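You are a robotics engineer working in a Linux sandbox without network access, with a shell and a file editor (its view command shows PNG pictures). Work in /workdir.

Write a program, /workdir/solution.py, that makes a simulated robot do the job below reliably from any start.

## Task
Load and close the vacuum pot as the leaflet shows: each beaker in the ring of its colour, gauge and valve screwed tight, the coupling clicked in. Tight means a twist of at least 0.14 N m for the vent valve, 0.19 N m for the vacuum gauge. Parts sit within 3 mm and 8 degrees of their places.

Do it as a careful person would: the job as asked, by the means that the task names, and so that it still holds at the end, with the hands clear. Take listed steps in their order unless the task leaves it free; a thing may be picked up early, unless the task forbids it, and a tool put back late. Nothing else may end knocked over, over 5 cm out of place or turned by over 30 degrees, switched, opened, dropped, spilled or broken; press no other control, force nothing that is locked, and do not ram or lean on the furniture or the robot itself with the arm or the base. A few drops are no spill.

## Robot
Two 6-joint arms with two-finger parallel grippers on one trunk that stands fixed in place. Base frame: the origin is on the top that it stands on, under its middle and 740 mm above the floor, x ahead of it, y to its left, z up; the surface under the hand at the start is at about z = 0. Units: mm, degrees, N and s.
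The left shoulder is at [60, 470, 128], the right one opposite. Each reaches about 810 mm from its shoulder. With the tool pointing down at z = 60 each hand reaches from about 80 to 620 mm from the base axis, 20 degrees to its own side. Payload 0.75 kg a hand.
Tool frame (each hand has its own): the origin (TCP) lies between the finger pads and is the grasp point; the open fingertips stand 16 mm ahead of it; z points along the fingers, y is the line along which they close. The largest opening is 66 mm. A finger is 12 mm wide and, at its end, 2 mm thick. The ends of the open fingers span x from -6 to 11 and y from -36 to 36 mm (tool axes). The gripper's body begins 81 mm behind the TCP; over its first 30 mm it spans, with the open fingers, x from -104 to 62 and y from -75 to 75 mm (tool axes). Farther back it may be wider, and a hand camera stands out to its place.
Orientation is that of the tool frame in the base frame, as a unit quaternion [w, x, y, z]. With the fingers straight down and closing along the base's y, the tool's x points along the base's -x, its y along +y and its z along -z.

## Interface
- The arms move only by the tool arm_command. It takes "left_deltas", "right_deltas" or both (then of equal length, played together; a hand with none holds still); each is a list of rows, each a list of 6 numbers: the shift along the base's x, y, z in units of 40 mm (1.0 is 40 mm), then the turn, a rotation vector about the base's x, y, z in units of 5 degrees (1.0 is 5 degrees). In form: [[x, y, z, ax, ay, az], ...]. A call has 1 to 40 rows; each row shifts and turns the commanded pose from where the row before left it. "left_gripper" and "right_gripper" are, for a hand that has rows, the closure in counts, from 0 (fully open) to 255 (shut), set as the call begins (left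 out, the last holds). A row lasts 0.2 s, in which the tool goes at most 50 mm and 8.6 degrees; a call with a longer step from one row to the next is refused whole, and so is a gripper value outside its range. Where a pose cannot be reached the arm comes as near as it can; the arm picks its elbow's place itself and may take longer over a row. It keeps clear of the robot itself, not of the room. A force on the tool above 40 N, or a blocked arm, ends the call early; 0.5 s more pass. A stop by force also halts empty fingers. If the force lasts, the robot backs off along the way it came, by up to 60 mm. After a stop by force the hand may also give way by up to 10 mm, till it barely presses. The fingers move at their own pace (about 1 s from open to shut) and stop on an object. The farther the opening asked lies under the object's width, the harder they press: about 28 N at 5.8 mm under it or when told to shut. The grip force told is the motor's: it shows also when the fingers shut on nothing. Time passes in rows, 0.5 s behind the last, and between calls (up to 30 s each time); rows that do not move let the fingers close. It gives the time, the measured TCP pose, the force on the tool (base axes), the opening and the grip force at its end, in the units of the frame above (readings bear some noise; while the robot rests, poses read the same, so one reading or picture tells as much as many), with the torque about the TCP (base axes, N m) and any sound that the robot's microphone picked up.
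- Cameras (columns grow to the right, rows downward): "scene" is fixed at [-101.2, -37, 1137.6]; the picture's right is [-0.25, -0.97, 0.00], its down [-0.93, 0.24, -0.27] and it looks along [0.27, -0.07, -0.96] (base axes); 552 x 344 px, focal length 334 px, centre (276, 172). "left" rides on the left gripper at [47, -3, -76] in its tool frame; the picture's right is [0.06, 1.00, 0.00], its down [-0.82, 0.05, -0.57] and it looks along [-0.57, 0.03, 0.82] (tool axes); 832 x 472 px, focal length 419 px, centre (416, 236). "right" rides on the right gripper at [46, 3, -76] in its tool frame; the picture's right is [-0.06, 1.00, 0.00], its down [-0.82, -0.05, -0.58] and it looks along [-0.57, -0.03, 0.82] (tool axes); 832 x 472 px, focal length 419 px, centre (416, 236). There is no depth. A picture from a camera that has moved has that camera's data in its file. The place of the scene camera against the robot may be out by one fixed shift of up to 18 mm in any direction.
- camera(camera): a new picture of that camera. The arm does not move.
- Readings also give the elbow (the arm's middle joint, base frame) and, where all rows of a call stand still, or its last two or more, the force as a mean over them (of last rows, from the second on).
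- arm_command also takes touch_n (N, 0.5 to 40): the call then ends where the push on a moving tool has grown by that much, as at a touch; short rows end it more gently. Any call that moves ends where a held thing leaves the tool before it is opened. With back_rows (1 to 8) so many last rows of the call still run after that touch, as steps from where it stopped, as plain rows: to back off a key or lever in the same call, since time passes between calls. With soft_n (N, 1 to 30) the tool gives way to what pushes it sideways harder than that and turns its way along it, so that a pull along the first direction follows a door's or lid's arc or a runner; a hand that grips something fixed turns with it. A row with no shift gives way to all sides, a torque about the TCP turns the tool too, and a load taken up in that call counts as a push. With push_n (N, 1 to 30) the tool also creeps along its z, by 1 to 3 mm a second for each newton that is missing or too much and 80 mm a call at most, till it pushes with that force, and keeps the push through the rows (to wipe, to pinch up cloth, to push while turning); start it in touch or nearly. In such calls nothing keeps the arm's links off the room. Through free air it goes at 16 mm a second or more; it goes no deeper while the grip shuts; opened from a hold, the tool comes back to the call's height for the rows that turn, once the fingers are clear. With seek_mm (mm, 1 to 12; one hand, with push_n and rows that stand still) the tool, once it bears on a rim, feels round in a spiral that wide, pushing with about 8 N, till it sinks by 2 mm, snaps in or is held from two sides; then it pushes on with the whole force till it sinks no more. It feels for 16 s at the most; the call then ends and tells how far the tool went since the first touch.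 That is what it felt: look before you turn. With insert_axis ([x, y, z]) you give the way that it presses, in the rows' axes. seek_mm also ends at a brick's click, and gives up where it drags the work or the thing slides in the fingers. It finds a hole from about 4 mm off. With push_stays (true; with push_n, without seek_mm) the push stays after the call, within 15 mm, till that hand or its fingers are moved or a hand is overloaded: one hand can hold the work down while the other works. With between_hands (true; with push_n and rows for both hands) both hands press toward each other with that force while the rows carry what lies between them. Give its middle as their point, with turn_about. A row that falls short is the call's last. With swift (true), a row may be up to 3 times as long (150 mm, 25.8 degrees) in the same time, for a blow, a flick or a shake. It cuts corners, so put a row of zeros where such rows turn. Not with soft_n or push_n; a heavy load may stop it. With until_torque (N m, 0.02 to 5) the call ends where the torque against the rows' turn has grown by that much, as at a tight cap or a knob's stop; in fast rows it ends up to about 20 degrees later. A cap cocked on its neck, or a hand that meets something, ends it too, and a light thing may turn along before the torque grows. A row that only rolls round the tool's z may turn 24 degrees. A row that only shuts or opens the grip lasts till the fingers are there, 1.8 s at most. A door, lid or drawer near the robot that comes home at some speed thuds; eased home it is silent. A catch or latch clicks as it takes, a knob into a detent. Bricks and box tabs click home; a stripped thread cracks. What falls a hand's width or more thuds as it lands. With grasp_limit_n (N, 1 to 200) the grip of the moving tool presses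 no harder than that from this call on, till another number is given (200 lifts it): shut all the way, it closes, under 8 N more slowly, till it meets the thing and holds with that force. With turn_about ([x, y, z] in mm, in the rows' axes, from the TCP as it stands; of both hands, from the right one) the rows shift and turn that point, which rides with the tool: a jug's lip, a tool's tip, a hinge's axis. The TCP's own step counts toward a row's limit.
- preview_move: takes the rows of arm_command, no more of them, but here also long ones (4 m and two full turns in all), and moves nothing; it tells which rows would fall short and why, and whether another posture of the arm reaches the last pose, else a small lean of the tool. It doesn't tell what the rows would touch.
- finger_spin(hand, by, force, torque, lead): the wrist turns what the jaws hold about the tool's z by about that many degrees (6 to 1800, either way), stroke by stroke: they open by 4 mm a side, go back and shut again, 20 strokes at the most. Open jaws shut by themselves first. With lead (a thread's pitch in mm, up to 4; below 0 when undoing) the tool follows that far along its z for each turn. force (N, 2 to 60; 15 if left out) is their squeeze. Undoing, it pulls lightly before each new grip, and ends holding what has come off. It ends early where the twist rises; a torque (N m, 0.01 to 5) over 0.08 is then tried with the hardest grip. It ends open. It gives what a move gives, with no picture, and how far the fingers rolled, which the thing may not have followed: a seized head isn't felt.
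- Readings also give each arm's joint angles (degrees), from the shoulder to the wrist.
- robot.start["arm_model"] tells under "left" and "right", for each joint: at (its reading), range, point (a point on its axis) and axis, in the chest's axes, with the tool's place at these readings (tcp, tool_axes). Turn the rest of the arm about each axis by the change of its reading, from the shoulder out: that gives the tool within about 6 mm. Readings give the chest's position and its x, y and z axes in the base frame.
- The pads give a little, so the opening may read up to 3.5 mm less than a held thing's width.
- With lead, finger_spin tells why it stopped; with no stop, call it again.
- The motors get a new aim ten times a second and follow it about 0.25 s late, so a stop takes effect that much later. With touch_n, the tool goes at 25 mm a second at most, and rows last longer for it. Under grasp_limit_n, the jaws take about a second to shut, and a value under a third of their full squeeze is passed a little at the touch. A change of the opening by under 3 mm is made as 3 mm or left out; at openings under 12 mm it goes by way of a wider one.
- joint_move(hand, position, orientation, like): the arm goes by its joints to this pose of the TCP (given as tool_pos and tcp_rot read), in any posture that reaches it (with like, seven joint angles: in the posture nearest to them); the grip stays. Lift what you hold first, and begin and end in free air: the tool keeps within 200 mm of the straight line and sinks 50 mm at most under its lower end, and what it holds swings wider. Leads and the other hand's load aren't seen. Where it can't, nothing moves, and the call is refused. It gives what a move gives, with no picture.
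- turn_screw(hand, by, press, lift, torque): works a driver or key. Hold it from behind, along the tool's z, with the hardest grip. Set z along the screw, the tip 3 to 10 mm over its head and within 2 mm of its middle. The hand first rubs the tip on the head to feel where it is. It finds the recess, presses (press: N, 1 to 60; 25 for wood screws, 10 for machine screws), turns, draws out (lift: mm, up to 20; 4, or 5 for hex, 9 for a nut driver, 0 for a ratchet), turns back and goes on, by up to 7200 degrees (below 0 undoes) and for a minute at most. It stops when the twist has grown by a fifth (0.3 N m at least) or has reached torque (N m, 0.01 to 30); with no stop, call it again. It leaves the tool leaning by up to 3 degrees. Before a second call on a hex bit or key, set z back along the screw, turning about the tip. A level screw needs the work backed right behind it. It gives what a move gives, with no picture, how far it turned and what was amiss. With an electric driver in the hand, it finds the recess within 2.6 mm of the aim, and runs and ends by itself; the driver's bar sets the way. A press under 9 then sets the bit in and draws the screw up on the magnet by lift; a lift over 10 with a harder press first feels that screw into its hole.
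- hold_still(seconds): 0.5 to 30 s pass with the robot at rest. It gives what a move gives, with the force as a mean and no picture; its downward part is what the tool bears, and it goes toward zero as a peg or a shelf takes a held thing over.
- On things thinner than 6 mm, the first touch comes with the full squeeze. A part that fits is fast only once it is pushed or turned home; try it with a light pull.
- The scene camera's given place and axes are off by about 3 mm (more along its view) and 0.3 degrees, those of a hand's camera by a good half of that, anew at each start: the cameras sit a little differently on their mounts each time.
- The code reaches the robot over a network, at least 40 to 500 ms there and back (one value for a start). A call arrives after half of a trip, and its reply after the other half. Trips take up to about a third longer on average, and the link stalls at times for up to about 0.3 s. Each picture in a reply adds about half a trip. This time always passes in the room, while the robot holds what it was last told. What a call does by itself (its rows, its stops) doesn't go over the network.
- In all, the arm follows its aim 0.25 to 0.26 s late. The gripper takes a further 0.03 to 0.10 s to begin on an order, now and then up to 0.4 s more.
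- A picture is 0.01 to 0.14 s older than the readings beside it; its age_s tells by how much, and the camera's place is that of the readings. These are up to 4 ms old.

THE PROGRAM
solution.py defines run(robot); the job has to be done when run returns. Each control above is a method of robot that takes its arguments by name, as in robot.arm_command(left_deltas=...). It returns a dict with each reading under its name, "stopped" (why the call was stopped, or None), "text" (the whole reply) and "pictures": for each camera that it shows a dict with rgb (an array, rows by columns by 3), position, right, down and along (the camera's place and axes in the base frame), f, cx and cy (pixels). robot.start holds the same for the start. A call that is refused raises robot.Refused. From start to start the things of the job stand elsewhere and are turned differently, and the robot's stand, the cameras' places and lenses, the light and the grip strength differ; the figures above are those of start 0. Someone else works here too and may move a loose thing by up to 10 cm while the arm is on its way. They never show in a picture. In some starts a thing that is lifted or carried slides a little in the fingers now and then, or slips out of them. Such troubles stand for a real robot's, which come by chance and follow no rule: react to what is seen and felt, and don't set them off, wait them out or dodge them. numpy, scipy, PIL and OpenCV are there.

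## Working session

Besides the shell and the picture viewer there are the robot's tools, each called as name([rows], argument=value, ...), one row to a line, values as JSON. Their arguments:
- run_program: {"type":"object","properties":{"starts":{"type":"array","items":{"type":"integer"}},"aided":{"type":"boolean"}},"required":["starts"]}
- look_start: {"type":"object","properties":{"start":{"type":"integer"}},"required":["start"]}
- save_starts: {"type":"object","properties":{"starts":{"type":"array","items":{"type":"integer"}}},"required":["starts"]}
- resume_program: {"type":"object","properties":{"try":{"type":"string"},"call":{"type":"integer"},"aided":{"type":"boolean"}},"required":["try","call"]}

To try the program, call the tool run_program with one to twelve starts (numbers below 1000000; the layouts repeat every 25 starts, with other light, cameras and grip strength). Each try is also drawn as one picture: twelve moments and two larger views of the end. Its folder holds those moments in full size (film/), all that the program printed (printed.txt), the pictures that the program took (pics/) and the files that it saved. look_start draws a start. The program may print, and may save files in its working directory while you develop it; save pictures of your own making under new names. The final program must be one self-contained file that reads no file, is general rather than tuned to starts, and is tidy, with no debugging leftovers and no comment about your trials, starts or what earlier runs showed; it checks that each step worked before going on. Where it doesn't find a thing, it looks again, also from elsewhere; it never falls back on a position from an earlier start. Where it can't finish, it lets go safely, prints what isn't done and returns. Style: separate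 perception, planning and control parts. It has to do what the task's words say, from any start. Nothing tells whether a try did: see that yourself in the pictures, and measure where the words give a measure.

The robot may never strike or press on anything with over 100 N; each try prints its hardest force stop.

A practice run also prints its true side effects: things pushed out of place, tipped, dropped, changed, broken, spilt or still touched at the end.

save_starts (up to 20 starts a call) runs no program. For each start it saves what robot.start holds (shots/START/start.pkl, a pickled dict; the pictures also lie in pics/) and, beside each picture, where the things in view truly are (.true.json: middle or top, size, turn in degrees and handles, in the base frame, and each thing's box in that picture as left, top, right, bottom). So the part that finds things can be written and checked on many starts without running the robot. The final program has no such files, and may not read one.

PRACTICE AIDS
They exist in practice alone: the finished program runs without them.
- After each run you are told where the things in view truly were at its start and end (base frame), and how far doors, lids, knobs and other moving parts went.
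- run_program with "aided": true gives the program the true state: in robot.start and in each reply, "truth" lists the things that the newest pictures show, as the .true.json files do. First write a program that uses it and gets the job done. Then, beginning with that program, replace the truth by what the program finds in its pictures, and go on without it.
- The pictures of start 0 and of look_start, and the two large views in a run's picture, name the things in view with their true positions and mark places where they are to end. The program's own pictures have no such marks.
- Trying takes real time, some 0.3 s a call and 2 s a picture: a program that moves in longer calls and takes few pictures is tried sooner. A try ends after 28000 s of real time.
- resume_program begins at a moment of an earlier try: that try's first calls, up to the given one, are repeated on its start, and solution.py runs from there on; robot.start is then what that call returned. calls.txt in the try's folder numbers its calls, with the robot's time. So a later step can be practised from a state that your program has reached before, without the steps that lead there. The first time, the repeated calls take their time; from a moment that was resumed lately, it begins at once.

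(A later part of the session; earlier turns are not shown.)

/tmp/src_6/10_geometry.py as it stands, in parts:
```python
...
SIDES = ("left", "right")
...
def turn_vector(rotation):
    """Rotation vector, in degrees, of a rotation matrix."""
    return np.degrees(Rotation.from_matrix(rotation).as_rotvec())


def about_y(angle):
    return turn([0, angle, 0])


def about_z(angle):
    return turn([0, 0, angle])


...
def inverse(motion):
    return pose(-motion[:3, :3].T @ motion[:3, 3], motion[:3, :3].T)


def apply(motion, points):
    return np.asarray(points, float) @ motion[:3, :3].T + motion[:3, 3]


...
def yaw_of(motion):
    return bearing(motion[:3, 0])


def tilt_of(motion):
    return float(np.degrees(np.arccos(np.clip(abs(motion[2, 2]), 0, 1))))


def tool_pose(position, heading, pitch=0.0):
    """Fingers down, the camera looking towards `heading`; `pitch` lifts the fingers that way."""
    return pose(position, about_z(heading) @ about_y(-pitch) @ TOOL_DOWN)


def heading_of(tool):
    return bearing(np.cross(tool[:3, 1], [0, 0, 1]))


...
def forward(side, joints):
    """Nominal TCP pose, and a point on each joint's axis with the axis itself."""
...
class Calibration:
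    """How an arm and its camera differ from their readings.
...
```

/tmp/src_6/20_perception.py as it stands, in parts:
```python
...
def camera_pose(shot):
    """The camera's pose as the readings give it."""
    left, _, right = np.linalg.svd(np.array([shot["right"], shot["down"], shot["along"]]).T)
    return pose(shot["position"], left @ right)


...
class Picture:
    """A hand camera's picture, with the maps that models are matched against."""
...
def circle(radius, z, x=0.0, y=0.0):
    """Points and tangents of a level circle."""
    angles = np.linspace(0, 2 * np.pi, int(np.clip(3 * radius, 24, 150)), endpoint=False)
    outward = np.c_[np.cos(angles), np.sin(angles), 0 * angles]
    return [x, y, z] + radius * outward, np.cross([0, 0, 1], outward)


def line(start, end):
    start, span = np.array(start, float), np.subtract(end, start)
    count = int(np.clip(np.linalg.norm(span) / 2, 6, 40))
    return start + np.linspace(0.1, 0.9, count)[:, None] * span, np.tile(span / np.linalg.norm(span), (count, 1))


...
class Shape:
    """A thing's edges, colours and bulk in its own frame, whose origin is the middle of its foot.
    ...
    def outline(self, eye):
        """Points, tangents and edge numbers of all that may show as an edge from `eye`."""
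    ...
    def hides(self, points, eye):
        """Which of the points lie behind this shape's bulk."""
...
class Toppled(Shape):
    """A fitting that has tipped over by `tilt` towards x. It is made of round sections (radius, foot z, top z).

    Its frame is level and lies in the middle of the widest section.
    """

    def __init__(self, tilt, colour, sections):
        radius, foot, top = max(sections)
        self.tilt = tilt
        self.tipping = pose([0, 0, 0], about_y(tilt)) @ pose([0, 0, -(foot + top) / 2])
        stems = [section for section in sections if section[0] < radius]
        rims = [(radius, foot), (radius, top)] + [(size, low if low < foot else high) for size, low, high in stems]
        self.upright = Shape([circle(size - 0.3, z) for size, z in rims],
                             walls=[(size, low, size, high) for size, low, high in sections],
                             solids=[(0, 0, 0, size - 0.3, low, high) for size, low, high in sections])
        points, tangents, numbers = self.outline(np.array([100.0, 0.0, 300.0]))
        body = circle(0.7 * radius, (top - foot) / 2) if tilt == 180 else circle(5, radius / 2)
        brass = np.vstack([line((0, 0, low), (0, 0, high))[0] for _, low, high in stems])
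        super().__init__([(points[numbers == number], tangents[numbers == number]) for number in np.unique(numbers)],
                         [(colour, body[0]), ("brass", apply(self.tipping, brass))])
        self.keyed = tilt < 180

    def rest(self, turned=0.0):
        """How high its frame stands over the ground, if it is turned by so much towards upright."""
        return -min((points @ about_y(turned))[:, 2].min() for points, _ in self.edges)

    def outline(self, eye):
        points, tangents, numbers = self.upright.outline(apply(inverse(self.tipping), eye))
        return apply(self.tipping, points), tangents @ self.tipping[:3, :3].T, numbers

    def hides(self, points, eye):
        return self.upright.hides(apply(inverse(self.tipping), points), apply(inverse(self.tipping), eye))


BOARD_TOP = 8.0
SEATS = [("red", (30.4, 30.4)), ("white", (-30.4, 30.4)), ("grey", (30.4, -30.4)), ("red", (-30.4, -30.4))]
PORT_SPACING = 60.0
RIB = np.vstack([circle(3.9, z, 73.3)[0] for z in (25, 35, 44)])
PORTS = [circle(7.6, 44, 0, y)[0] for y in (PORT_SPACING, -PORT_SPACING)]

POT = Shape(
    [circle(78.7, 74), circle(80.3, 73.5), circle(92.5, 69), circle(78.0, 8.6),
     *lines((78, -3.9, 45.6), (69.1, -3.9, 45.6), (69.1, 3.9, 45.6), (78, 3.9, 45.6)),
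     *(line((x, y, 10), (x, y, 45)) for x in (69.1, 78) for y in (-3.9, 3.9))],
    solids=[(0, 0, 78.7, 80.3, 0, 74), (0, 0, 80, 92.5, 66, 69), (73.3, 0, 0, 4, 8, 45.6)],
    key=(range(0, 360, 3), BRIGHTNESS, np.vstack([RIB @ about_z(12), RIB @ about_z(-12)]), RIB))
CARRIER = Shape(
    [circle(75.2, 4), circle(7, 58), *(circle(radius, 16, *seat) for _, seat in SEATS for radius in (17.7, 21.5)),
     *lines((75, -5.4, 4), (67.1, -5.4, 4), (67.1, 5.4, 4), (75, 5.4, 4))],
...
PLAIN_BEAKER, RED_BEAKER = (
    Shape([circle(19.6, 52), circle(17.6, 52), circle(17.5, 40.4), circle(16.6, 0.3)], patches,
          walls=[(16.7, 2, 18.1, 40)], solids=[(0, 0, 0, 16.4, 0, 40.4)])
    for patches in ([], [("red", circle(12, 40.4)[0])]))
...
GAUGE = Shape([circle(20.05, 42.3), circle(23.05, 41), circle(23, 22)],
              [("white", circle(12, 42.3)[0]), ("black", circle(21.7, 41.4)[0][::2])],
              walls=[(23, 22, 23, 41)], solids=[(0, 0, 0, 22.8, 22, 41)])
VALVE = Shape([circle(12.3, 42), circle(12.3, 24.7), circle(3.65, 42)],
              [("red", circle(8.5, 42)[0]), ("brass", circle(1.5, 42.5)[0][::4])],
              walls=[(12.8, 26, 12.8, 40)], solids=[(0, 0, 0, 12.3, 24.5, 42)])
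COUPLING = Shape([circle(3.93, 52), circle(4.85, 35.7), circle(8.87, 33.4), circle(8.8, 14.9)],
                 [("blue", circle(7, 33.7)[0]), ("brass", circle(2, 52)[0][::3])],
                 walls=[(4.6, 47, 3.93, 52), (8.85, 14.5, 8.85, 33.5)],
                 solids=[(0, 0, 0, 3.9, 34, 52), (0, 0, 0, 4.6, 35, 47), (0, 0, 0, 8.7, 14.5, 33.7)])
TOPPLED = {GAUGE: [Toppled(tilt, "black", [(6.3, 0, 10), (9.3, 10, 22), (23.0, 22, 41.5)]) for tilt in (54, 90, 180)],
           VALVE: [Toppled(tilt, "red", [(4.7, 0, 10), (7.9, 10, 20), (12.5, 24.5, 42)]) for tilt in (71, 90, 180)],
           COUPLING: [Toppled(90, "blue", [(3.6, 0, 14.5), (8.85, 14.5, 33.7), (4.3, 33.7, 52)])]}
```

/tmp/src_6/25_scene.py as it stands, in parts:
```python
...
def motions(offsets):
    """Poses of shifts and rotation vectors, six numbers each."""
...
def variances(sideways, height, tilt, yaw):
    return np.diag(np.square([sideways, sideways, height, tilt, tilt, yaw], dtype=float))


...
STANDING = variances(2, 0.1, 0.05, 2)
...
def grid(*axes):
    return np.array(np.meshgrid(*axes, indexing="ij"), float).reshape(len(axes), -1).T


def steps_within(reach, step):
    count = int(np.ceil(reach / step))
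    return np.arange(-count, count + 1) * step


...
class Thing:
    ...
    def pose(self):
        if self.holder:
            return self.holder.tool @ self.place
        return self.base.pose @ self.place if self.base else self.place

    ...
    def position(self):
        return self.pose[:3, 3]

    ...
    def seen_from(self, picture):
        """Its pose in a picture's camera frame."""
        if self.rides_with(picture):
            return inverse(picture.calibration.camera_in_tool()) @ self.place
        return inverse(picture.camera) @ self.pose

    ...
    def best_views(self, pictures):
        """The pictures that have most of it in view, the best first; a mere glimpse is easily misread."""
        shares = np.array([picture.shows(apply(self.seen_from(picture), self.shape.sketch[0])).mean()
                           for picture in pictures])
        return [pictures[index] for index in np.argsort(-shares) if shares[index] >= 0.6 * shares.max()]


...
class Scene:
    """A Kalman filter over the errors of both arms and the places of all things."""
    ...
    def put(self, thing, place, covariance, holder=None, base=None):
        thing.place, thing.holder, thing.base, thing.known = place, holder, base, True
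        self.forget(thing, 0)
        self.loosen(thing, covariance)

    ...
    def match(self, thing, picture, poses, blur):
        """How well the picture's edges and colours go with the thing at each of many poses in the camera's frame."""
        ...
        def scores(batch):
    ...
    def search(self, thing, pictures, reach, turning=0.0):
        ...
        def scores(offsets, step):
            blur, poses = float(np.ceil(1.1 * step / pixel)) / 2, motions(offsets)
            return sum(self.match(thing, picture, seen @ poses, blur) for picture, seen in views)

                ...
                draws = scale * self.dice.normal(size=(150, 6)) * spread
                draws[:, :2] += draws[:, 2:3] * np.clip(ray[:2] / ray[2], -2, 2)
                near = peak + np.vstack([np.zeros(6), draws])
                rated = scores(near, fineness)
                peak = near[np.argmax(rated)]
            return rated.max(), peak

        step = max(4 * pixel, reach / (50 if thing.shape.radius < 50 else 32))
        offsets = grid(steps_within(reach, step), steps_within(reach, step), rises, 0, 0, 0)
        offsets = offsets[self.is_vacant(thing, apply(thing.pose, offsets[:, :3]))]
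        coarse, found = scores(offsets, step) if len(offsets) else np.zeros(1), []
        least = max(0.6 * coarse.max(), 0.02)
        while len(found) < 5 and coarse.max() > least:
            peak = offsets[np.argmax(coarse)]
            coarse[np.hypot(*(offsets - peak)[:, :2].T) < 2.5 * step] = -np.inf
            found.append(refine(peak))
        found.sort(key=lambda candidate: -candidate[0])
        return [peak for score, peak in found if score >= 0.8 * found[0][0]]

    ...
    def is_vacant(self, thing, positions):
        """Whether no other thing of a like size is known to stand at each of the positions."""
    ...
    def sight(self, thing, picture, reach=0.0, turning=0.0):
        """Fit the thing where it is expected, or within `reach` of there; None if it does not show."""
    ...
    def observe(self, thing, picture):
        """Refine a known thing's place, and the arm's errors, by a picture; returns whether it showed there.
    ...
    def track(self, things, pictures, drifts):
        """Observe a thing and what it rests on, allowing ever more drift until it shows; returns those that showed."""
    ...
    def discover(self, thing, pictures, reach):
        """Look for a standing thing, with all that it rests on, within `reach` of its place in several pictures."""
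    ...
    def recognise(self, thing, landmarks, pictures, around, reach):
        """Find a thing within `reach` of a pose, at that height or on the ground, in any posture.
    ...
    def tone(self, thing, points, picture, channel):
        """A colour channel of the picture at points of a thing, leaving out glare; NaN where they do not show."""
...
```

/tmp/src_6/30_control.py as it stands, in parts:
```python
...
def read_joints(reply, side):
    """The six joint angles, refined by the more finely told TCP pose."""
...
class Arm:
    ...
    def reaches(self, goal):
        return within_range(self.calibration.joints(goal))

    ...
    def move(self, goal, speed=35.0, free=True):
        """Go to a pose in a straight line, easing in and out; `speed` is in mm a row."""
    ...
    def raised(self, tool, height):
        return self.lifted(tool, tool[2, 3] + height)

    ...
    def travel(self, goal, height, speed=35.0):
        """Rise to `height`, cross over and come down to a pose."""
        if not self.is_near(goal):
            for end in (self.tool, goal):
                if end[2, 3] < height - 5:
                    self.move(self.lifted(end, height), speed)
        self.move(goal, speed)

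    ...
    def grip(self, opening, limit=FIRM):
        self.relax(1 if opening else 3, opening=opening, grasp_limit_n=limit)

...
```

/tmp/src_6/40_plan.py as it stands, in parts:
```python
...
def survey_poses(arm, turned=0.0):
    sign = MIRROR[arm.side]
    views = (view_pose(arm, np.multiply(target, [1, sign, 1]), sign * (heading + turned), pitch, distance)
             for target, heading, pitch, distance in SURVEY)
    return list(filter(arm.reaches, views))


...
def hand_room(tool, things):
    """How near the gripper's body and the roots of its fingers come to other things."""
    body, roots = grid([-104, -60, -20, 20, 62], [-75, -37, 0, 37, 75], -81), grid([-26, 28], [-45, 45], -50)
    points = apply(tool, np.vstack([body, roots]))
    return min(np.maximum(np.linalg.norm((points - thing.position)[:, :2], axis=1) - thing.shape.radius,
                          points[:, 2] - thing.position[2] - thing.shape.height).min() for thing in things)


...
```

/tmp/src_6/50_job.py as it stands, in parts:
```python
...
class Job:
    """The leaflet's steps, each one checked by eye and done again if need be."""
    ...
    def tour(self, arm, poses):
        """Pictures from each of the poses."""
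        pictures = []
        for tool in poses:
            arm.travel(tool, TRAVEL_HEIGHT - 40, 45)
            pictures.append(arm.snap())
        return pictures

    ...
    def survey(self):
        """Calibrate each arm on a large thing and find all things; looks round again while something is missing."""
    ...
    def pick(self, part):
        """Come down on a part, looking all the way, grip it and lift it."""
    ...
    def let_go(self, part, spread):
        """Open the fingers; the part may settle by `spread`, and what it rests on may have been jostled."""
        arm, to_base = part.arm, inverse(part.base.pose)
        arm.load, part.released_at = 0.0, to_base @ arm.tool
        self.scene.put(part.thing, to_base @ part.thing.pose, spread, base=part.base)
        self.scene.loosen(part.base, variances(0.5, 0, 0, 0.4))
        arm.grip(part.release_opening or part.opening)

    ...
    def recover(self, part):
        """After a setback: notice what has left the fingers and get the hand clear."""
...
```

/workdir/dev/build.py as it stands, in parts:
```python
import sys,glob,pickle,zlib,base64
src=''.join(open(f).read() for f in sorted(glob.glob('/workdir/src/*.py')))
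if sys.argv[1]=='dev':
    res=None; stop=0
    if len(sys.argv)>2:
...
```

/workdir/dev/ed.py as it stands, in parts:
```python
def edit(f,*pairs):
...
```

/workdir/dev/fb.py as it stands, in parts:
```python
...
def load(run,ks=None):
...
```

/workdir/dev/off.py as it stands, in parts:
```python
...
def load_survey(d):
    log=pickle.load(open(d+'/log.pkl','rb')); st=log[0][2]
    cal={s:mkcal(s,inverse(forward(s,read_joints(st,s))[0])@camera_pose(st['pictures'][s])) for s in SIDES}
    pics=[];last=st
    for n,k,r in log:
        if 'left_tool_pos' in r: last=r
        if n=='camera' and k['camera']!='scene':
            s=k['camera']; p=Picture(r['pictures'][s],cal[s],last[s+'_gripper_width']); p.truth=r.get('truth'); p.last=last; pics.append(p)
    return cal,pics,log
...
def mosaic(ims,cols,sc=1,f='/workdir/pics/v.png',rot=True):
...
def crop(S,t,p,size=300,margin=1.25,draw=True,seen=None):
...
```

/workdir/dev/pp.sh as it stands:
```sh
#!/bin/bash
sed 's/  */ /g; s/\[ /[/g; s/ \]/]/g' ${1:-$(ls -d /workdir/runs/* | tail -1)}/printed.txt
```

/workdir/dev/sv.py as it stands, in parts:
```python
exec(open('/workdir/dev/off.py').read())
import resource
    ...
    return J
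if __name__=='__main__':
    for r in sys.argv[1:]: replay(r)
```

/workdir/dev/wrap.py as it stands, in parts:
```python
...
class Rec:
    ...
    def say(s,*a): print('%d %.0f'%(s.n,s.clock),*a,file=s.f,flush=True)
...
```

```bash
cd /workdir; cat > dev/tb.py <<'E'
exec(open('/workdir/dev/off.py').read())
import json
def shot(f):
    d=json.load(open(f[:-4]+'.json')); d['rgb']=cv2.imread(f)[:,:,::-1].copy(); return d
class A2(FakeArm):
    def __init__(s,robot,side):
        s.calibration=Calibration(side); s.side=side; s.joints=read_joints(robot,side)
        s.calibration.mount=inverse(forward(side,s.joints)[0])@camera_pose(robot['pictures'][side])
Arm=A2
def job_of(run,start):
    d=glob.glob('/workdir/runs/%s_start%d'%(run,start))[0]; st=pickle.load(open('/workdir/shots/%d/start.pkl'%start,'rb'))
    J=Job(st); J.rest=lambda a:None; J.d=d
    J.files={s:sorted(glob.glob(d+'/pics/*_%s.png'%s),key=lambda f:int(os.path.basename(f).split('_')[0])) for s in SIDES}
    J.pic=lambda n,s='right':Picture(shot(d+'/pics/%03d_%s.png'%(n,s)),J.arms[s].calibration,66)
    c='/tmp/tb_%d.pkl'%start
    if not os.path.exists(c):
        J.tour=lambda arm,poses:[Picture(shot(f),arm.calibration,66) for f in J.files[arm.side] if 0<int(os.path.basename(f).split('_')[0])][:8]
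        J.survey()
        pickle.dump(([a.calibration.errors for a in J.arms.values()],[t.place for t in J.scene.things],J.scene.covariance),open(c,'wb'))
    e,pl,J.scene.covariance=pickle.load(open(c,'rb'))
    for a,x in zip(J.arms.values(),e): a.calibration.errors=x
    for t,p in zip(J.scene.things,pl): t.place=p; t.known=True
    return J
def seat(J,idx):
    for i in idx:
        p=J.parts[i]; J.scene.put(p.thing,p.seat,variances(.5,.2,.05,.4),base=p.base); p.engaged=True
if __name__=='__main__':
    for r,s in (('067',214),('068',223)):
        J=job_of(r,s); print([(t.name,t.position.round()) for t in J.scene.things]); print(open(J.d+'/printed.txt').read()[:700])
        print([os.path.basename(f)[:-10] for f in J.files['right']][:75])
E
export OMP_NUM_THREADS=1 OPENBLAS_NUM_THREADS=1; time python dev/tb.py
```

```text
Traceback (most recent call last):
  File "/workdir/dev/tb.py", line 29, in <module>
    J=job_of(r,s); print([(t.name,t.position.round()) for t in J.scene.things]); print(open(J.d+'/printed.txt').read()[:700])
  File "/workdir/dev/tb.py", line 18, in job_of
    J.survey()
    ~~~~~~~~^^
  File "/tmp/sol.py", line 1689, in survey
    pictures[side] = self.tour(arm, survey_poses(arm, turned))
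                                    ~~~~~~~~~~~~^^^^^^^^^^^^^
  File "/tmp/sol.py", line 1285, in survey_poses
    return list(filter(arm.reaches, views))
                       ^^^^^^^^^^^
AttributeError: 'A2' object has no attribute 'reaches'

real	0m0.378s
user	0m0.263s
sys	0m0.058s
```

```bash
cd /workdir; sed -i 's/^Arm=A2$/A2.reaches=Arm.reaches; Arm=A2/' dev/tb.py; export OMP_NUM_THREADS=1 OPENBLAS_NUM_THREADS=1; time python dev/tb.py
```

```text
[('pot', array([186., -19.,   0.])), ('carrier', array([ 72., 187.,   8.])), ('red beaker', array([ 241., -238.,    8.])), ('white beaker', array([ 168., -310.,    8.])), ('grey beaker', array([ 169., -238.,    8.])), ('red beaker', array([ 240., -310.,    8.])), ('sealing ring', array([ 204., -274.,    8.])), ('lid', array([208., 306.,   8.])), ('vacuum gauge', array([  39., -264.,   15.])), ('vent valve', array([  40., -188.,   15.])), ('hose coupling', array([  39., -339.,   11.]))]
Setback: the right arm was stopped in row 10 (right hand): the held thing left the tool; the commanded pose is now the measured one.
Setback: the fingers stopped at 27.6 mm, which is not the white beaker.
Setback: the fingers stopped at 27.8 mm, which is not the white beaker.
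Setback: the fingers stopped at 31.0 mm, which is not the white beaker.
Setback: the fingers stopped at 31.2 mm, which is not the white beaker.
Setback: the fingers stopped at 31.8 mm, which is not the white beaker.
Setback: the fingers stopped at 31.2 mm, which is not the white beaker.
Setback: the fingers stopped at 31.4 mm, which is not the white beaker.
Setback: the fingers stopped at 31.6 mm, which is not the white
['000', '040', '045', '050', '053', '057', '060', '064', '068', '101', '105', '110', '114', '132', '137', '153', '163', '169', '172', '181', '184', '187', '212', '229', '237', '242', '245', '260', '264', '268', '271', '275', '278', '281', '284', '291', '296', '299', '316', '322', '325', '344', '349', '352', '372', '377', '380', '399', '404', '407', '427', '432', '435', '455', '460', '463', '483', '488', '492', '511', '516', '521']
[('pot', array([201., -20.,  -0.])), ('carrier', array([ 71., 187.,   8.])), ('red beaker', array([ 236., -239.,    8.])), ('white beaker', array([ 164., -311.,    8.])), ('grey beaker', array([ 164., -239.,    8.])), ('red beaker', array([ 236., -311.,    8.])), ('sealing ring', array([ 200., -275.,    8.])), ('lid', array([209., 305.,   8.])), ('vacuum gauge', array([  35., -265.,   15.])), ('vent valve', array([  34., -190.,   15.])), ('hose coupling', array([  35., -340.,   11.]))]
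Setback: the carrier hangs askew in the fingers.
Setback: the right arm was stopped in row 5 (right hand): the held thing left the tool; the commanded pose is now the measured one.
Setback: the red beaker is nowhere to be seen.
Setback: the red beaker is not where it was.
Setback: the red beaker is not where it was.
Setback: the fingers stopped at 41.8 mm, which is not the red beaker.
Setback: the red beaker is not where it was.
Setback: the red beaker is not where it was.
Setback: the red beaker is not where it was.
Setback: the red beaker is not where it was.
Setback: the red beaker is not where it was.
Giving up: the red beaker could not be fitted. Not done: red beaker, sealing ring, lid,
['000', '042', '047', '052', '056', '060', '064', '067', '071', '105', '109', '117', '122', '161', '166', '170', '173', '177', '180', '183', '187', '248', '252', '259', '263', '270', '291', '295', '315', '324', '330', '336', '343', '347', '351', '354', '357', '363', '381', '399', '406', '411', '414', '424', '427', '430', '434', '452', '467', '475', '480', '483', '491', '494', '498', '502', '507', '524', '542', '549', '554', '558', '572', '576', '580', '583', '586', '590', '593', '596', '601', '606', '610', '613', '616']
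real	1m14.450s
user	1m13.102s
sys	0m1.789s
```

```bash
cd /workdir; cat dev/ed.py; python - <<'E'
exec(open('/workdir/dev/ed.py').read())
edit('src/20_perception.py',
'''    """A fitting that has tipped over by `tilt` towards x. It is made of round sections (radius, foot z, top z).

    Its frame is level and lies in the middle of the widest section.
    """

    def __init__(self, tilt, colour, sections):
        radius, foot, top = max(sections)
        self.tilt = tilt
        self.tipping = pose([0, 0, 0], about_y(tilt)) @ pose([0, 0, -(foot + top) / 2])
        stems = [section for section in sections if section[0] < radius]
        rims = [(radius, foot), (radius, top)] + [(size, low if low < foot else high) for size, low, high in stems]
        self.upright = Shape([circle(size - 0.3, z) for size, z in rims],
                             walls=[(size, low, size, high) for size, low, high in sections],
                             solids=[(0, 0, 0, size - 0.3, low, high) for size, low, high in sections])
        points, tangents, numbers = self.outline(np.array([100.0, 0.0, 300.0]))
        body = circle(0.7 * radius, (top - foot) / 2) if tilt == 180 else circle(5, radius / 2)
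        brass = np.vstack([line((0, 0, low), (0, 0, high))[0] for _, low, high in stems])
        super().__init__([(points[numbers == number], tangents[numbers == number]) for number in np.unique(numbers)],
                         [(colour, body[0]), ("brass", apply(self.tipping, brass))])
        self.keyed = tilt < 180
''',
'''    """A round shape, with patches of colour on it, that has tipped over by `tilt` towards x.

    Its frame is level and lies on the shape's axis, `middle` from its foot.
    """

    def __init__(self, upright, patches, middle, tilt):
        self.upright, self.tilt = upright, tilt
        self.tipping = pose([0, 0, 0], about_y(tilt)) @ pose([0, 0, -middle])
        points, tangents, numbers = self.outline(np.array([100.0, 0.0, 300.0]))
        super().__init__([(points[numbers == number], tangents[numbers == number]) for number in np.unique(numbers)],
                         [(colour, apply(self.tipping, patch)) for colour, patch in patches])
        self.keyed = tilt < 180
''',
'''        return self.upright.hides(apply(inverse(self.tipping), points), apply(inverse(self.tipping), eye))

''',
'''        return self.upright.hides(apply(inverse(self.tipping), points), apply(inverse(self.tipping), eye))


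def toppled_fitting(tilt, colour, sections):
    """A fitting of round sections (radius, foot z, top z); the widest one is coloured and the others are brass."""
    radius, foot, top = max(sections)
    stems = [section for section in sections if section[0] < radius]
    rims = [(radius, foot), (radius, top)] + [(size, low if low < foot else high) for size, low, high in stems]
    upright = Shape([circle(size - 0.3, z) for size, z in rims],
                    walls=[(size, low, size, high) for size, low, high in sections],
                    solids=[(0, 0, 0, size - 0.3, low, high) for size, low, high in sections])
    middle = (foot + top) / 2
    body = circle(0.7 * radius, foot)[0] if tilt == 180 else circle(5, radius / 2)[0] @ about_y(tilt) + [0, 0, middle]
    brass = np.vstack([line((0, 0, low), (0, 0, high))[0] for _, low, high in stems])
    return Toppled(upright, [(colour, body), ("brass", brass)], middle, tilt)

''',
'''TOPPLED = {GAUGE: [Toppled(tilt, "black", [(6.3, 0, 10), (9.3, 10, 22), (23.0, 22, 41.5)]) for tilt in (54, 90, 180)],
           VALVE: [Toppled(tilt, "red", [(4.7, 0, 10), (7.9, 10, 20), (12.5, 24.5, 42)]) for tilt in (71, 90, 180)],
           COUPLING: [Toppled(90, "blue", [(3.6, 0, 14.5), (8.85, 14.5, 33.7), (4.3, 33.7, 52)])]}
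''',
'''TOPPLED = {
    PLAIN_BEAKER: [Toppled(PLAIN_BEAKER, [], 28, tilt) for tilt in (73, 87, 101)],
    RED_BEAKER: [Toppled(RED_BEAKER, [("red", line((0, 0, 8), (0, 0, 36))[0])], 28, tilt) for tilt in (73, 87, 101)],
    GAUGE: [toppled_fitting(tilt, "black", [(6.3, 0, 10), (9.3, 10, 22), (23.0, 22, 41.5)]) for tilt in (54, 90, 180)],
    VALVE: [toppled_fitting(tilt, "red", [(4.7, 0, 10), (7.9, 10, 20), (12.5, 24.5, 42)]) for tilt in (71, 90, 180)],
    COUPLING: [toppled_fitting(90, "blue", [(3.6, 0, 14.5), (8.85, 14.5, 33.7), (4.3, 33.7, 52)])],
}
''')
edit('src/25_scene.py',
'''        offsets = grid(steps_within(reach, step), steps_within(reach, step), rises, 0, 0, 0)
        offsets = offsets[self.is_vacant(thing, apply(thing.pose, offsets[:, :3]))]
        coarse, found = scores(offsets, step) if len(offsets) else np.zeros(1), []
        least = max(0.6 * coarse.max(), 0.02)
''',
'''        offsets = grid(steps_within(reach, step), steps_within(reach, step), rises, 0, 0, 0)
        offsets = offsets[self.is_vacant(thing, apply(thing.pose, offsets[:, :3]))]
        if not len(offsets):
            return []
        yaws = range(0, 180, 15) if thing.toppled and thing.shape.keyed and turning > 90 else [0]
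        coarse = np.max([scores(offsets + [0, 0, 0, 0, 0, yaw], step) for yaw in yaws], axis=0)
        least, found = max(0.6 * coarse.max(), 0.02), []
''')
E
cat > dev/tb2.py <<'E'
exec(open('/workdir/dev/tb.py').read().split("if __name__")[0])
CASE={214:('067',[0,1],2,(260,264,268,271,275,278,281,284),(150,-150,100)),223:('068',[0,1,2,3],4,(572,576,580,583,586,590,593,596),(236,-311,40))}
s=int(sys.argv[1]); r,seated,idx,nums,last=CASE[s]
J=job_of(r,s); seat(J,seated); S=J.scene; t=J.parts[idx].thing; pics=[J.pic(n) for n in nums]; t.known=False
od=Scene.discover
def disc(S,th,p,reach):
    t0=time.time(); r=od(S,th,p,reach); si=[S.sight(th,q) for q in p] if r else []
    print(getattr(th.shape,'tilt',0),r,th.position,'%.0f'%yaw_of(th.pose),'merit %.2f'%(sum(x.merit for x in si if x)/th.shape.size),[('%.2f'%x.support if x else '-') for x in si],'%.1fs'%(time.time()-t0)); return r
Scene.discover=disc
print(S.recognise(t,[t],pics,pose(last),130),getattr(t.shape,'tilt',0),t.position,yaw_of(t.pose))
print(S.track([t],t.best_views(pics),Job.STANDING_DRIFTS),t.position,tilt_of(t.pose))
mosaic([crop(S,t,p,300) for p in pics],4)
E
export OMP_NUM_THREADS=1 OPENBLAS_NUM_THREADS=1; (time python dev/tb2.py 223; cp pics/v.png /tmp/a.png); (time python dev/tb2.py 214); python -c "
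import cv2,numpy as np
cv2.imwrite('/workdir/pics/v.png',np.vstack([cv2.imread('/tmp/a.png'),cv2.imread('/workdir/pics/v.png')]))"
```

```text
def edit(f,*pairs):
    f='/workdir/'+f; s=open(f).read()
    for a,b in zip(pairs[::2],pairs[1::2]):
        if isinstance(a,tuple):
            i=s.index(a[0]); j=s.index(a[1],i+1) if a[1] else len(s); s=s[:i]+b+s[j:]
        else:
            assert s.count(a)==1,(s.count(a),a); s=s.replace(a,b)
    open(f,'w').write(s)
0 False [ 236. -311.   40.] 0 merit 0.00 [] 3.7s
0 False [ 236. -311.    8.] 0 merit 0.00 [] 6.5s
73 True [ 198.06 -328.87   21.03] -38 merit 0.07 ['-', '-', '-', '0.68', '-', '-', '-', '-'] 17.9s
87 False [ 236.   -311.     22.32] 0 merit 0.00 [] 13.2s
101 False [ 236.   -311.     27.82] 0 merit 0.00 [] 13.1s
False 0 [ 236. -311.   40.] 0.0
[] [ 236. -311.   40.] 0.0
0 False [ 150. -150.  100.] 0 merit 0.00 [] 2.3s
0 True [156.5  -56.13 -17.43] 0 merit 0.94 ['-', '-', '-', '0.74', '0.91', '0.80', '-', '-'] 0.7s
73 True [ 198.5  -217.51   12.23] 97 merit 0.07 ['-', '-', '-', '0.58', '-', '-', '-', '-'] 10.2s
87 True [ 119.53 -152.85   24.17] 109 merit 1.11 ['0.73', '0.71', '0.86', '-', '0.76', '-', '0.74', '0.80'] 9.9s
101 True [ 119.39 -155.42   18.92] 110 merit 0.31 ['0.67', '-', '0.57', '-', '-', '-', '0.58', '0.62'] 9.5s
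True 87 [ 119.53 -152.85   24.17] 109.01757104820005
[<__main__.Thing object at 0x7f18a9b0f410>] [ 119.62 -153.06   24.97] 0.9780920869820944
real	0m57.168s
user	0m56.987s
sys	0m0.805s

real	0m36.292s
user	0m36.189s
sys	0m0.142s
```

View /workdir/pics/v.png

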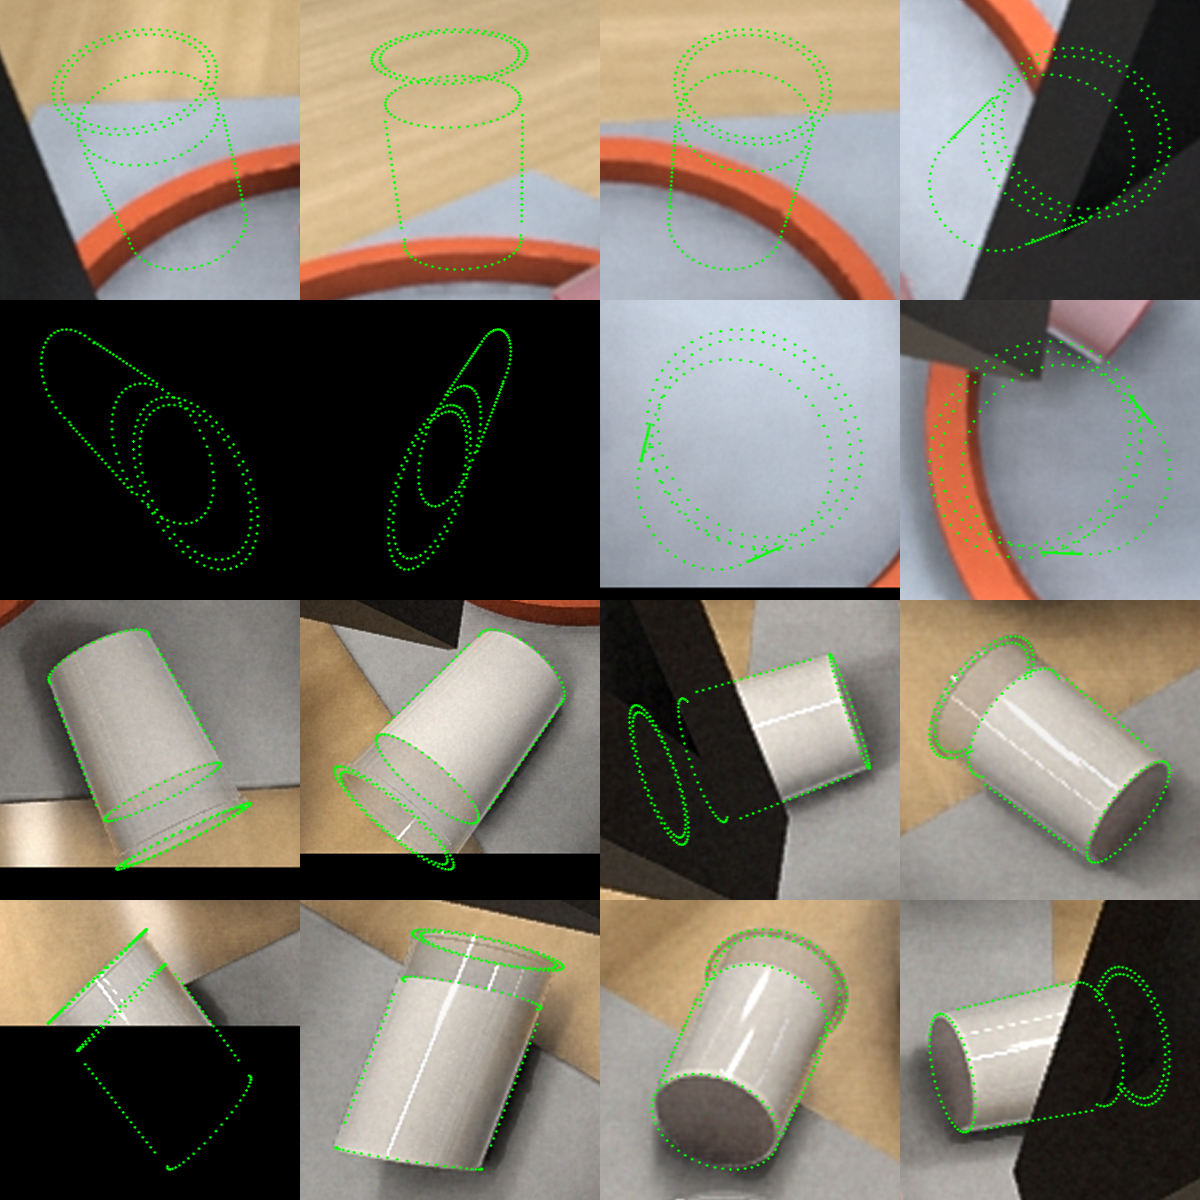

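```bash
cd /workdir; cat > dev/tb3.py <<'E'
exec(open('/workdir/dev/tb.py').read().split("if __name__")[0])
J=job_of('068',223); seat(J,[0,1,2,3]); S=J.scene; t=J.parts[4].thing; pics=[J.pic(n) for n in (572,576,580,583,586,590,593,596)]
t.shape=Toppled(PLAIN_BEAKER,[],28,73); S.put(t,pose([182,-336,32]),variances(2,2,4,2))
print(S.discover(t,pics,10),t.position,yaw_of(t.pose))
for f in (0,180):
    t.place=t.place@pose([0,0,0],about_z(f)); print([('%.2f'%x.support if x else '-') for x in (S.sight(t,p) for p in pics)])
    if sum(S.sight(t,p) is not None for p in pics)>4: break
for p in pics: print(S.observe(t,p),end=' ')
print(t.position,turn_vector(about_z(-yaw_of(t.pose))@t.pose[:3,:3]))
for p in pics: print([round(float(S.tone(t,apply(t.shape.tipping,line((0,0,8),(0,0,36))[0])+[0,0,18],p,c)),2) for c in range(3)])
mosaic([crop(S,t,p,300) for p in pics],4)
E
export OMP_NUM_THREADS=1 OPENBLAS_NUM_THREADS=1; python dev/tb3.py
```

```text
True [ 194.01 -331.51   30.02] 146.89614887595454
['-', '-', '-', '-', '-', '-', '-', '0.66']
['-', '-', '-', '-', '-', '-', '-', '-']
False False False False False False False False [ 194.01 -331.51   30.02] [ 0.  0. -0.]
[0.21, 0.03, -0.28]
[-0.02, 0.05, -0.13]
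[0.13, 0.06, -0.25]
[0.22, 0.06, -0.2]
[nan, nan, nan]
[nan, nan, nan]
[0.23, 0.06, -0.31]
[0.16, 0.05, -0.17]
```

View /workdir/pics/v.png

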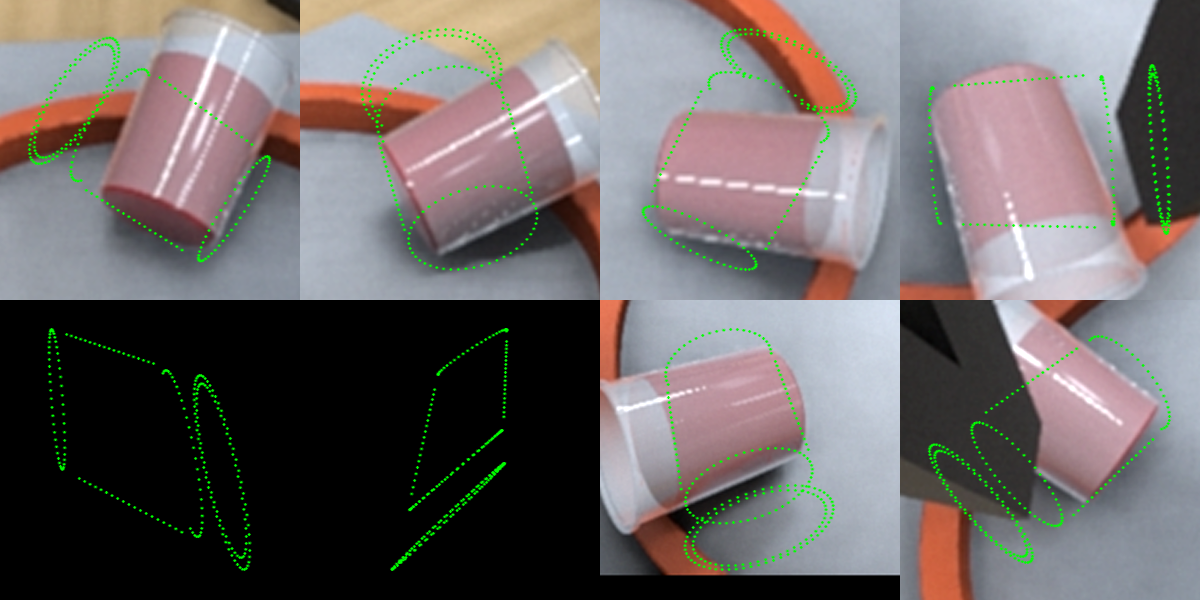

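```bash
cd /workdir; cat > dev/tb3.py <<'E'
exec(open('/workdir/dev/tb.py').read().split("if __name__")[0])
J=job_of('068',223); seat(J,[0,1,2,3]); S=J.scene; t=J.parts[4].thing; pics=[J.pic(n) for n in (572,576,580,583,586,590,593,596)]
best=[]
for tilt in (55,60,65,70,75,80):
    t.shape=Toppled(PLAIN_BEAKER,[],28,tilt); S.put(t,pose([182,-336,32]),variances(2,2,4,2))
    o=grid(np.arange(-12,13,2),np.arange(-12,13,2),[-3,0,3,6],0,0,np.arange(0,360,6)); sc=sum(S.match(t,p,t.seen_from(p)@motions(o),2.0) for p in pics)
    print(tilt,sc.max(),o[sc.argmax()],t.shape.rest()); best.append((sc.max(),tilt,o[sc.argmax()]))
_,tilt,o=max(best,key=lambda b:b[0]); t.shape=Toppled(PLAIN_BEAKER,[],28,tilt); S.put(t,pose([182,-336,32])@motions(o),variances(2,2,4,2))
print([('%.2f'%x.support if x else '-') for x in (S.sight(t,p) for p in pics)])
for p in pics: print(S.observe(t,p),end=' ')
print(t.position,turn_vector(about_z(-yaw_of(t.pose))@t.pose[:3,:3]))
for p in pics: print([round(float(S.tone(t,apply(t.shape.tipping,line((0,0,8),(0,0,36))[0])+[0,0,18],p,c)),2) for c in range(3)])
mosaic([crop(S,t,p,300) for p in pics],4)
E
export OMP_NUM_THREADS=1 OPENBLAS_NUM_THREADS=1; python dev/tb3.py
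```

```text
55 0.6921689 [ -4.   0.   6.   0.   0. 240.] 29.485991222121243
60 0.8951464 [ -2.  -2.   0.   0.   0. 246.] 28.226021702821683
65 1.1254063 [ -2.  -2.   0.   0.   0. 246.] 26.751235115025764
70 1.1512614 [  0.  -2.   0.   0.   0. 246.] 25.072855475167103
75 0.9000741 [ -2.  -2.  -3.   0.   0. 246.] 23.20365626573836
80 0.7348203 [ -2.  -4.  -3.   0.   0. 246.] 21.15786322137663
['0.62', '-', '-', '0.70', '-', '-', '0.62', '0.71']
True True True True False False True True [ 181.69 -337.81   32.43] [ 0.66  0.22 -0.  ]
[0.27, 0.06, -0.16]
[0.29, 0.06, -0.16]
[0.28, 0.06, -0.22]
[0.23, 0.06, -0.2]
[nan, nan, nan]
[nan, nan, nan]
[0.21, 0.06, -0.23]
[0.2, 0.06, -0.14]
```

View /workdir/pics/v.png

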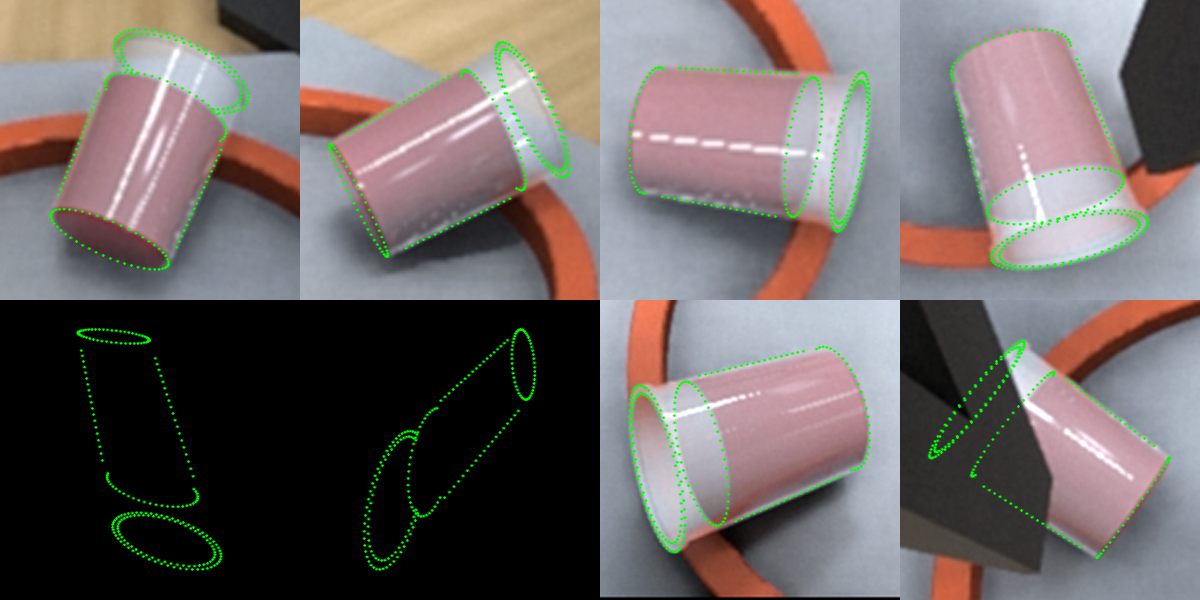

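```bash
cd /workdir; cat > dev/x_topple.py <<'E'

def _run(job):
    R=job.arms['right'].robot; job.survey(); arm=job.arms['right']
    rng=np.random.default_rng(int(abs(R.start['right_tool_pos'][0]*10+R.start['left_tool_pos'][1]*10)))
    spots=[(340,-380),(330,-300),(110,-170),(190,-275)]; rng.shuffle(spots[:3]); 
    order=rng.permutation([1,2,3,4])
    for idx,(x,y) in zip(order,spots):
        part=job.parts[idx]; part.arm=arm
        for _ in range(3):
            try: job.pick(part); break
            except Setback: job.recover(part)
        if part.thing.holder is None: continue
        x,y=x+rng.uniform(-15,15),y+rng.uniform(-15,15)
        for _ in range(50):
            g=tool_pose([x,y,rng.uniform(85,115)],rng.uniform(60,260),rng.uniform(42,55))
            if arm.reaches(g) and hand_room(g,[t for t in job.scene.things if t is not part.thing and t.known])>15 and (g[0,3]<300 or g[1,2]>0): break
        with contextlib.suppress(Setback):
            arm.travel(tool_pose([x,y,150],heading_of(g)),150,25); arm.move(g,20)
        job.let_go(part,STANDING); part.thing.known=False; arm.grip(66); arm.move(arm.raised(arm.tool,60))
    R.say('TOUR')
    for turned in (0,15): job.tour(arm,survey_poses(arm,turned))
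    R.say('DONE')
Job.run=_run
E
LIMIT=2200 EXP=x_topple.py python dev/build.py dev
```

```text
(no output)
```

run_program(starts=[151,152,153,154], aided=true)

```text
start 151: the program ran to its end; ended at 347 s after 208 calls; force stops 0; side effects: none; picture: runs/070_start151/film.png
truly, at the start (base frame, mm): vacuum pot middle [185.0, -24.0, 37.0], turned -87.0 degrees; beaker carrier middle [80.0, 187.0, 37.0], turned -90.0 degrees; red resin beaker middle [236.0, -311.0, 34.0], turned -90.0 degrees; red resin beaker middle [236.0, -239.0, 34.0], turned -90.0 degrees; grey resin beaker middle [164.0, -239.0, 34.0], turned -90.0 degrees; white resin beaker middle [164.0, -311.0, 34.0], turned -90.0 degrees; sealing ring middle [200.0, -275.0, 14.0], turned -90.0 degrees; acrylic lid middle [219.0, 304.0, 30.0], turned -90.0 degrees; vacuum gauge middle [35.0, -265.0, 36.0], turned -90.0 degrees; vent valve middle [35.0, -190.0, 36.0], turned -90.0 degrees; hose coupling middle [35.0, -340.0, 37.0], turned -90.0 degrees; beaker board middle [150.0, -275.0, 13.0], turned -90.0 degrees; vacuum lid board middle [158.0, 255.0, 4.0], turned -90.0 degrees
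truly, at the end (base frame, mm): vacuum pot middle [185.0, -24.0, 37.0], turned -87.0 degrees; beaker carrier middle [80.0, 187.0, 37.0], turned -90.0 degrees; red resin beaker middle [353.0, -253.0, 17.0], turned 2.0 degrees; red resin beaker middle [212.0, -289.0, 25.0], turned 159.0 degrees; grey resin beaker middle [339.0, -335.0, 17.0], turned 72.0 degrees; white resin beaker middle [150.0, -305.0, 34.0], turned -99.0 degrees; sealing ring middle [200.0, -275.0, 14.0], turned -90.0 degrees; acrylic lid middle [219.0, 304.0, 30.0], turned -90.0 degrees; vacuum gauge middle [35.0, -265.0, 36.0], turned -90.0 degrees; vent valve middle [35.0, -190.0, 36.0], turned -90.0 degrees; hose coupling middle [35.0, -340.0, 37.0], turned -90.0 degrees; beaker board middle [150.0, -275.0, 13.0], turned -90.0 degrees; vacuum lid board middle [158.0, 255.0, 4.0], turned -90.0 degrees; vacuum pot leaflet middle [443.0, -22.0, 133.0], turned -88.0 degrees
The vacuum pot is loaded and closed.

start 152: the program ran to its end; ended at 432 s after 217 calls; force stops 0; side effects: none; picture: runs/070_start152/film.png
truly, at the start (base frame, mm): vacuum pot middle [183.0, -24.0, 37.0], turned -90.0 degrees; beaker carrier middle [68.0, 172.0, 37.0], turned -90.0 degrees; red resin beaker middle [233.0, -311.0, 34.0], turned -90.0 degrees; red resin beaker middle [234.0, -239.0, 34.0], turned -90.0 degrees; grey resin beaker middle [162.0, -239.0, 34.0], turned -90.0 degrees; white resin beaker middle [161.0, -311.0, 34.0], turned -90.0 degrees; sealing ring middle [198.0, -275.0, 14.0], turned -90.0 degrees; acrylic lid middle [205.0, 291.0, 30.0], turned -90.0 degrees; vacuum gauge middle [33.0, -264.0, 36.0], turned -90.0 degrees; vent valve middle [33.0,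 -189.0, 36.0], turned -90.0 degrees; hose coupling middle [32.0, -339.0, 37.0], turned -90.0 degrees; beaker board middle [148.0, -274.0, 13.0], turned -90.0 degrees; vacuum lid board middle [145.0, 240.0, 4.0], turned -90.0 degrees; vacuum pot leaflet middle [436.0, -41.0, 133.0], turned -92.0 degrees
truly, at the end (base frame, mm): vacuum pot middle [183.0, -24.0, 37.0], turned -90.0 degrees; beaker carrier middle [68.0, 172.0, 37.0], turned -90.0 degrees; red resin beaker middle [124.0, -182.0, 25.0], turned 34.0 degrees; red resin beaker middle [197.0, -268.0, 25.0], turned 71.0 degrees; grey resin beaker middle [374.0, -266.0, 17.0], turned -105.0 degrees; white resin beaker middle [353.0, -389.0, 17.0], turned -166.0 degrees; sealing ring middle [198.0, -275.0, 14.0], turned -90.0 degrees; acrylic lid middle [205.0, 291.0, 30.0], turned -90.0 degrees; vacuum gauge middle [33.0, -264.0, 36.0], turned -90.0 degrees; vent valve middle [33.0, -189.0, 36.0], turned -90.0 degrees; hose coupling middle [32.0, -339.0, 37.0], turned -90.0 degrees; beaker board middle [148.0, -274.0, 13.0], turned -90.0 degrees; vacuum lid board middle [145.0, 240.0, 4.0], turned -90.0 degrees; vacuum pot leaflet middle [436.0, -41.0, 133.0], turned -92.0 degrees
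The vacuum pot is loaded and closed.

start 153: the program ran to its end; ended at 418 s after 218 calls; force stops 0; side effects: none; picture: runs/070_start153/film.png
truly, at the start (base frame, mm): vacuum pot middle [219.0, -10.0, 37.0], turned -88.0 degrees; beaker carrier middle [67.0, 190.0, 37.0], turned -90.0 degrees; red resin beaker middle [236.0, -311.0, 34.0], turned -90.0 degrees; red resin beaker middle [236.0, -239.0, 34.0], turned -90.0 degrees; grey resin beaker middle [164.0, -239.0, 34.0], turned -90.0 degrees; white resin beaker middle [164.0, -311.0, 34.0], turned -90.0 degrees; sealing ring middle [200.0, -275.0, 14.0], turned -90.0 degrees; acrylic lid middle [206.0, 307.0, 30.0], turned -90.0 degrees; vacuum gauge middle [35.0, -265.0, 36.0], turned -90.0 degrees; vent valve middle [35.0, -190.0, 36.0], turned -90.0 degrees; hose coupling middle [35.0, -340.0, 37.0], turned -90.0 degrees; beaker board middle [150.0, -275.0, 13.0], turned -90.0 degrees; vacuum lid board middle [146.0, 258.0, 4.0], turned -90.0 degrees; vacuum pot leaflet middle [432.0, 13.0, 133.0], turned -91.0 degrees
truly, at the end (base frame, mm): vacuum pot middle [219.0, -10.0, 37.0], turned -88.0 degrees; beaker carrier middle [67.0, 190.0, 37.0], turned -90.0 degrees; red resin beaker middle [207.0, -278.0, 34.0], turned -87.0 degrees; red resin beaker middle [157.0, -267.0, 25.0], turned -25.0 degrees; grey resin beaker middle [100.0, -167.0, 25.0], turned 57.0 degrees; white resin beaker middle [329.0, -293.0, 17.0], turned -88.0 degrees; sealing ring middle [200.0, -275.0, 14.0], turned -90.0 degrees; acrylic lid middle [206.0, 307.0, 30.0], turned -90.0 degrees; vacuum gauge middle [35.0, -265.0, 36.0], turned -90.0 degrees; vent valve middle [35.0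, -190.0, 36.0], turned -90.0 degrees; hose coupling middle [35.0, -340.0, 37.0], turned -90.0 degrees; beaker board middle [150.0, -275.0, 13.0], turned -90.0 degrees; vacuum lid board middle [146.0, 258.0, 4.0], turned -90.0 degrees; vacuum pot leaflet middle [432.0, 13.0, 133.0], turned -91.0 degrees
The vacuum pot is loaded and closed.

start 154: the program ran to its end; ended at 424 s after 209 calls; force stops 0; side effects: none; picture: runs/070_start154/film.png
truly, at the start (base frame, mm): vacuum pot middle [180.0, -20.0, 37.0], turned -90.0 degrees; beaker carrier middle [62.0, 187.0, 37.0], turned -91.0 degrees; red resin beaker middle [240.0, -299.0, 34.0], turned -89.0 degrees; red resin beaker middle [239.0, -227.0, 34.0], turned -89.0 degrees; grey resin beaker middle [167.0, -229.0, 34.0], turned -89.0 degrees; white resin beaker middle [168.0, -301.0, 34.0], turned -89.0 degrees; sealing ring middle [203.0, -264.0, 14.0], turned -89.0 degrees; acrylic lid middle [202.0, 302.0, 30.0], turned -91.0 degrees; vacuum gauge middle [38.0, -256.0, 36.0], turned -89.0 degrees; vent valve middle [37.0, -181.0, 36.0], turned -89.0 degrees; hose coupling middle [39.0, -331.0, 37.0], turned -89.0 degrees; beaker board middle [153.0, -265.0, 13.0], turned -89.0 degrees; vacuum lid board middle [141.0, 253.0, 4.0], turned -91.0 degrees; vacuum pot leaflet middle [444.0, -50.0, 133.0], turned -89.0 degrees
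truly, at the end (base frame, mm): vacuum pot middle [180.0, -20.0, 37.0], turned -90.0 degrees; beaker carrier middle [62.0, 187.0, 37.0], turned -91.0 degrees; red resin beaker middle [420.0, -325.0, 17.0], turned 1.0 degrees; red resin beaker middle [351.0, -392.0, 17.0], turned -86.0 degrees; grey resin beaker middle [108.0, -172.0, 25.0], turned -108.0 degrees; white resin beaker middle [201.0, -282.0, 25.0], turned 95.0 degrees; sealing ring middle [203.0, -264.0, 14.0], turned -89.0 degrees; acrylic lid middle [202.0, 302.0, 30.0], turned -91.0 degrees; vacuum gauge middle [38.0, -256.0, 36.0], turned -89.0 degrees; vent valve middle [37.0, -181.0, 36.0], turned -89.0 degrees; hose coupling middle [39.0, -331.0, 37.0], turned -89.0 degrees; beaker board middle [153.0, -265.0, 13.0], turned -89.0 degrees; vacuum lid board middle [141.0, 253.0, 4.0], turned -91.0 degrees; vacuum pot leaflet middle [444.0, -50.0, 133.0], turned -89.0 degrees
The vacuum pot is loaded and closed.
```

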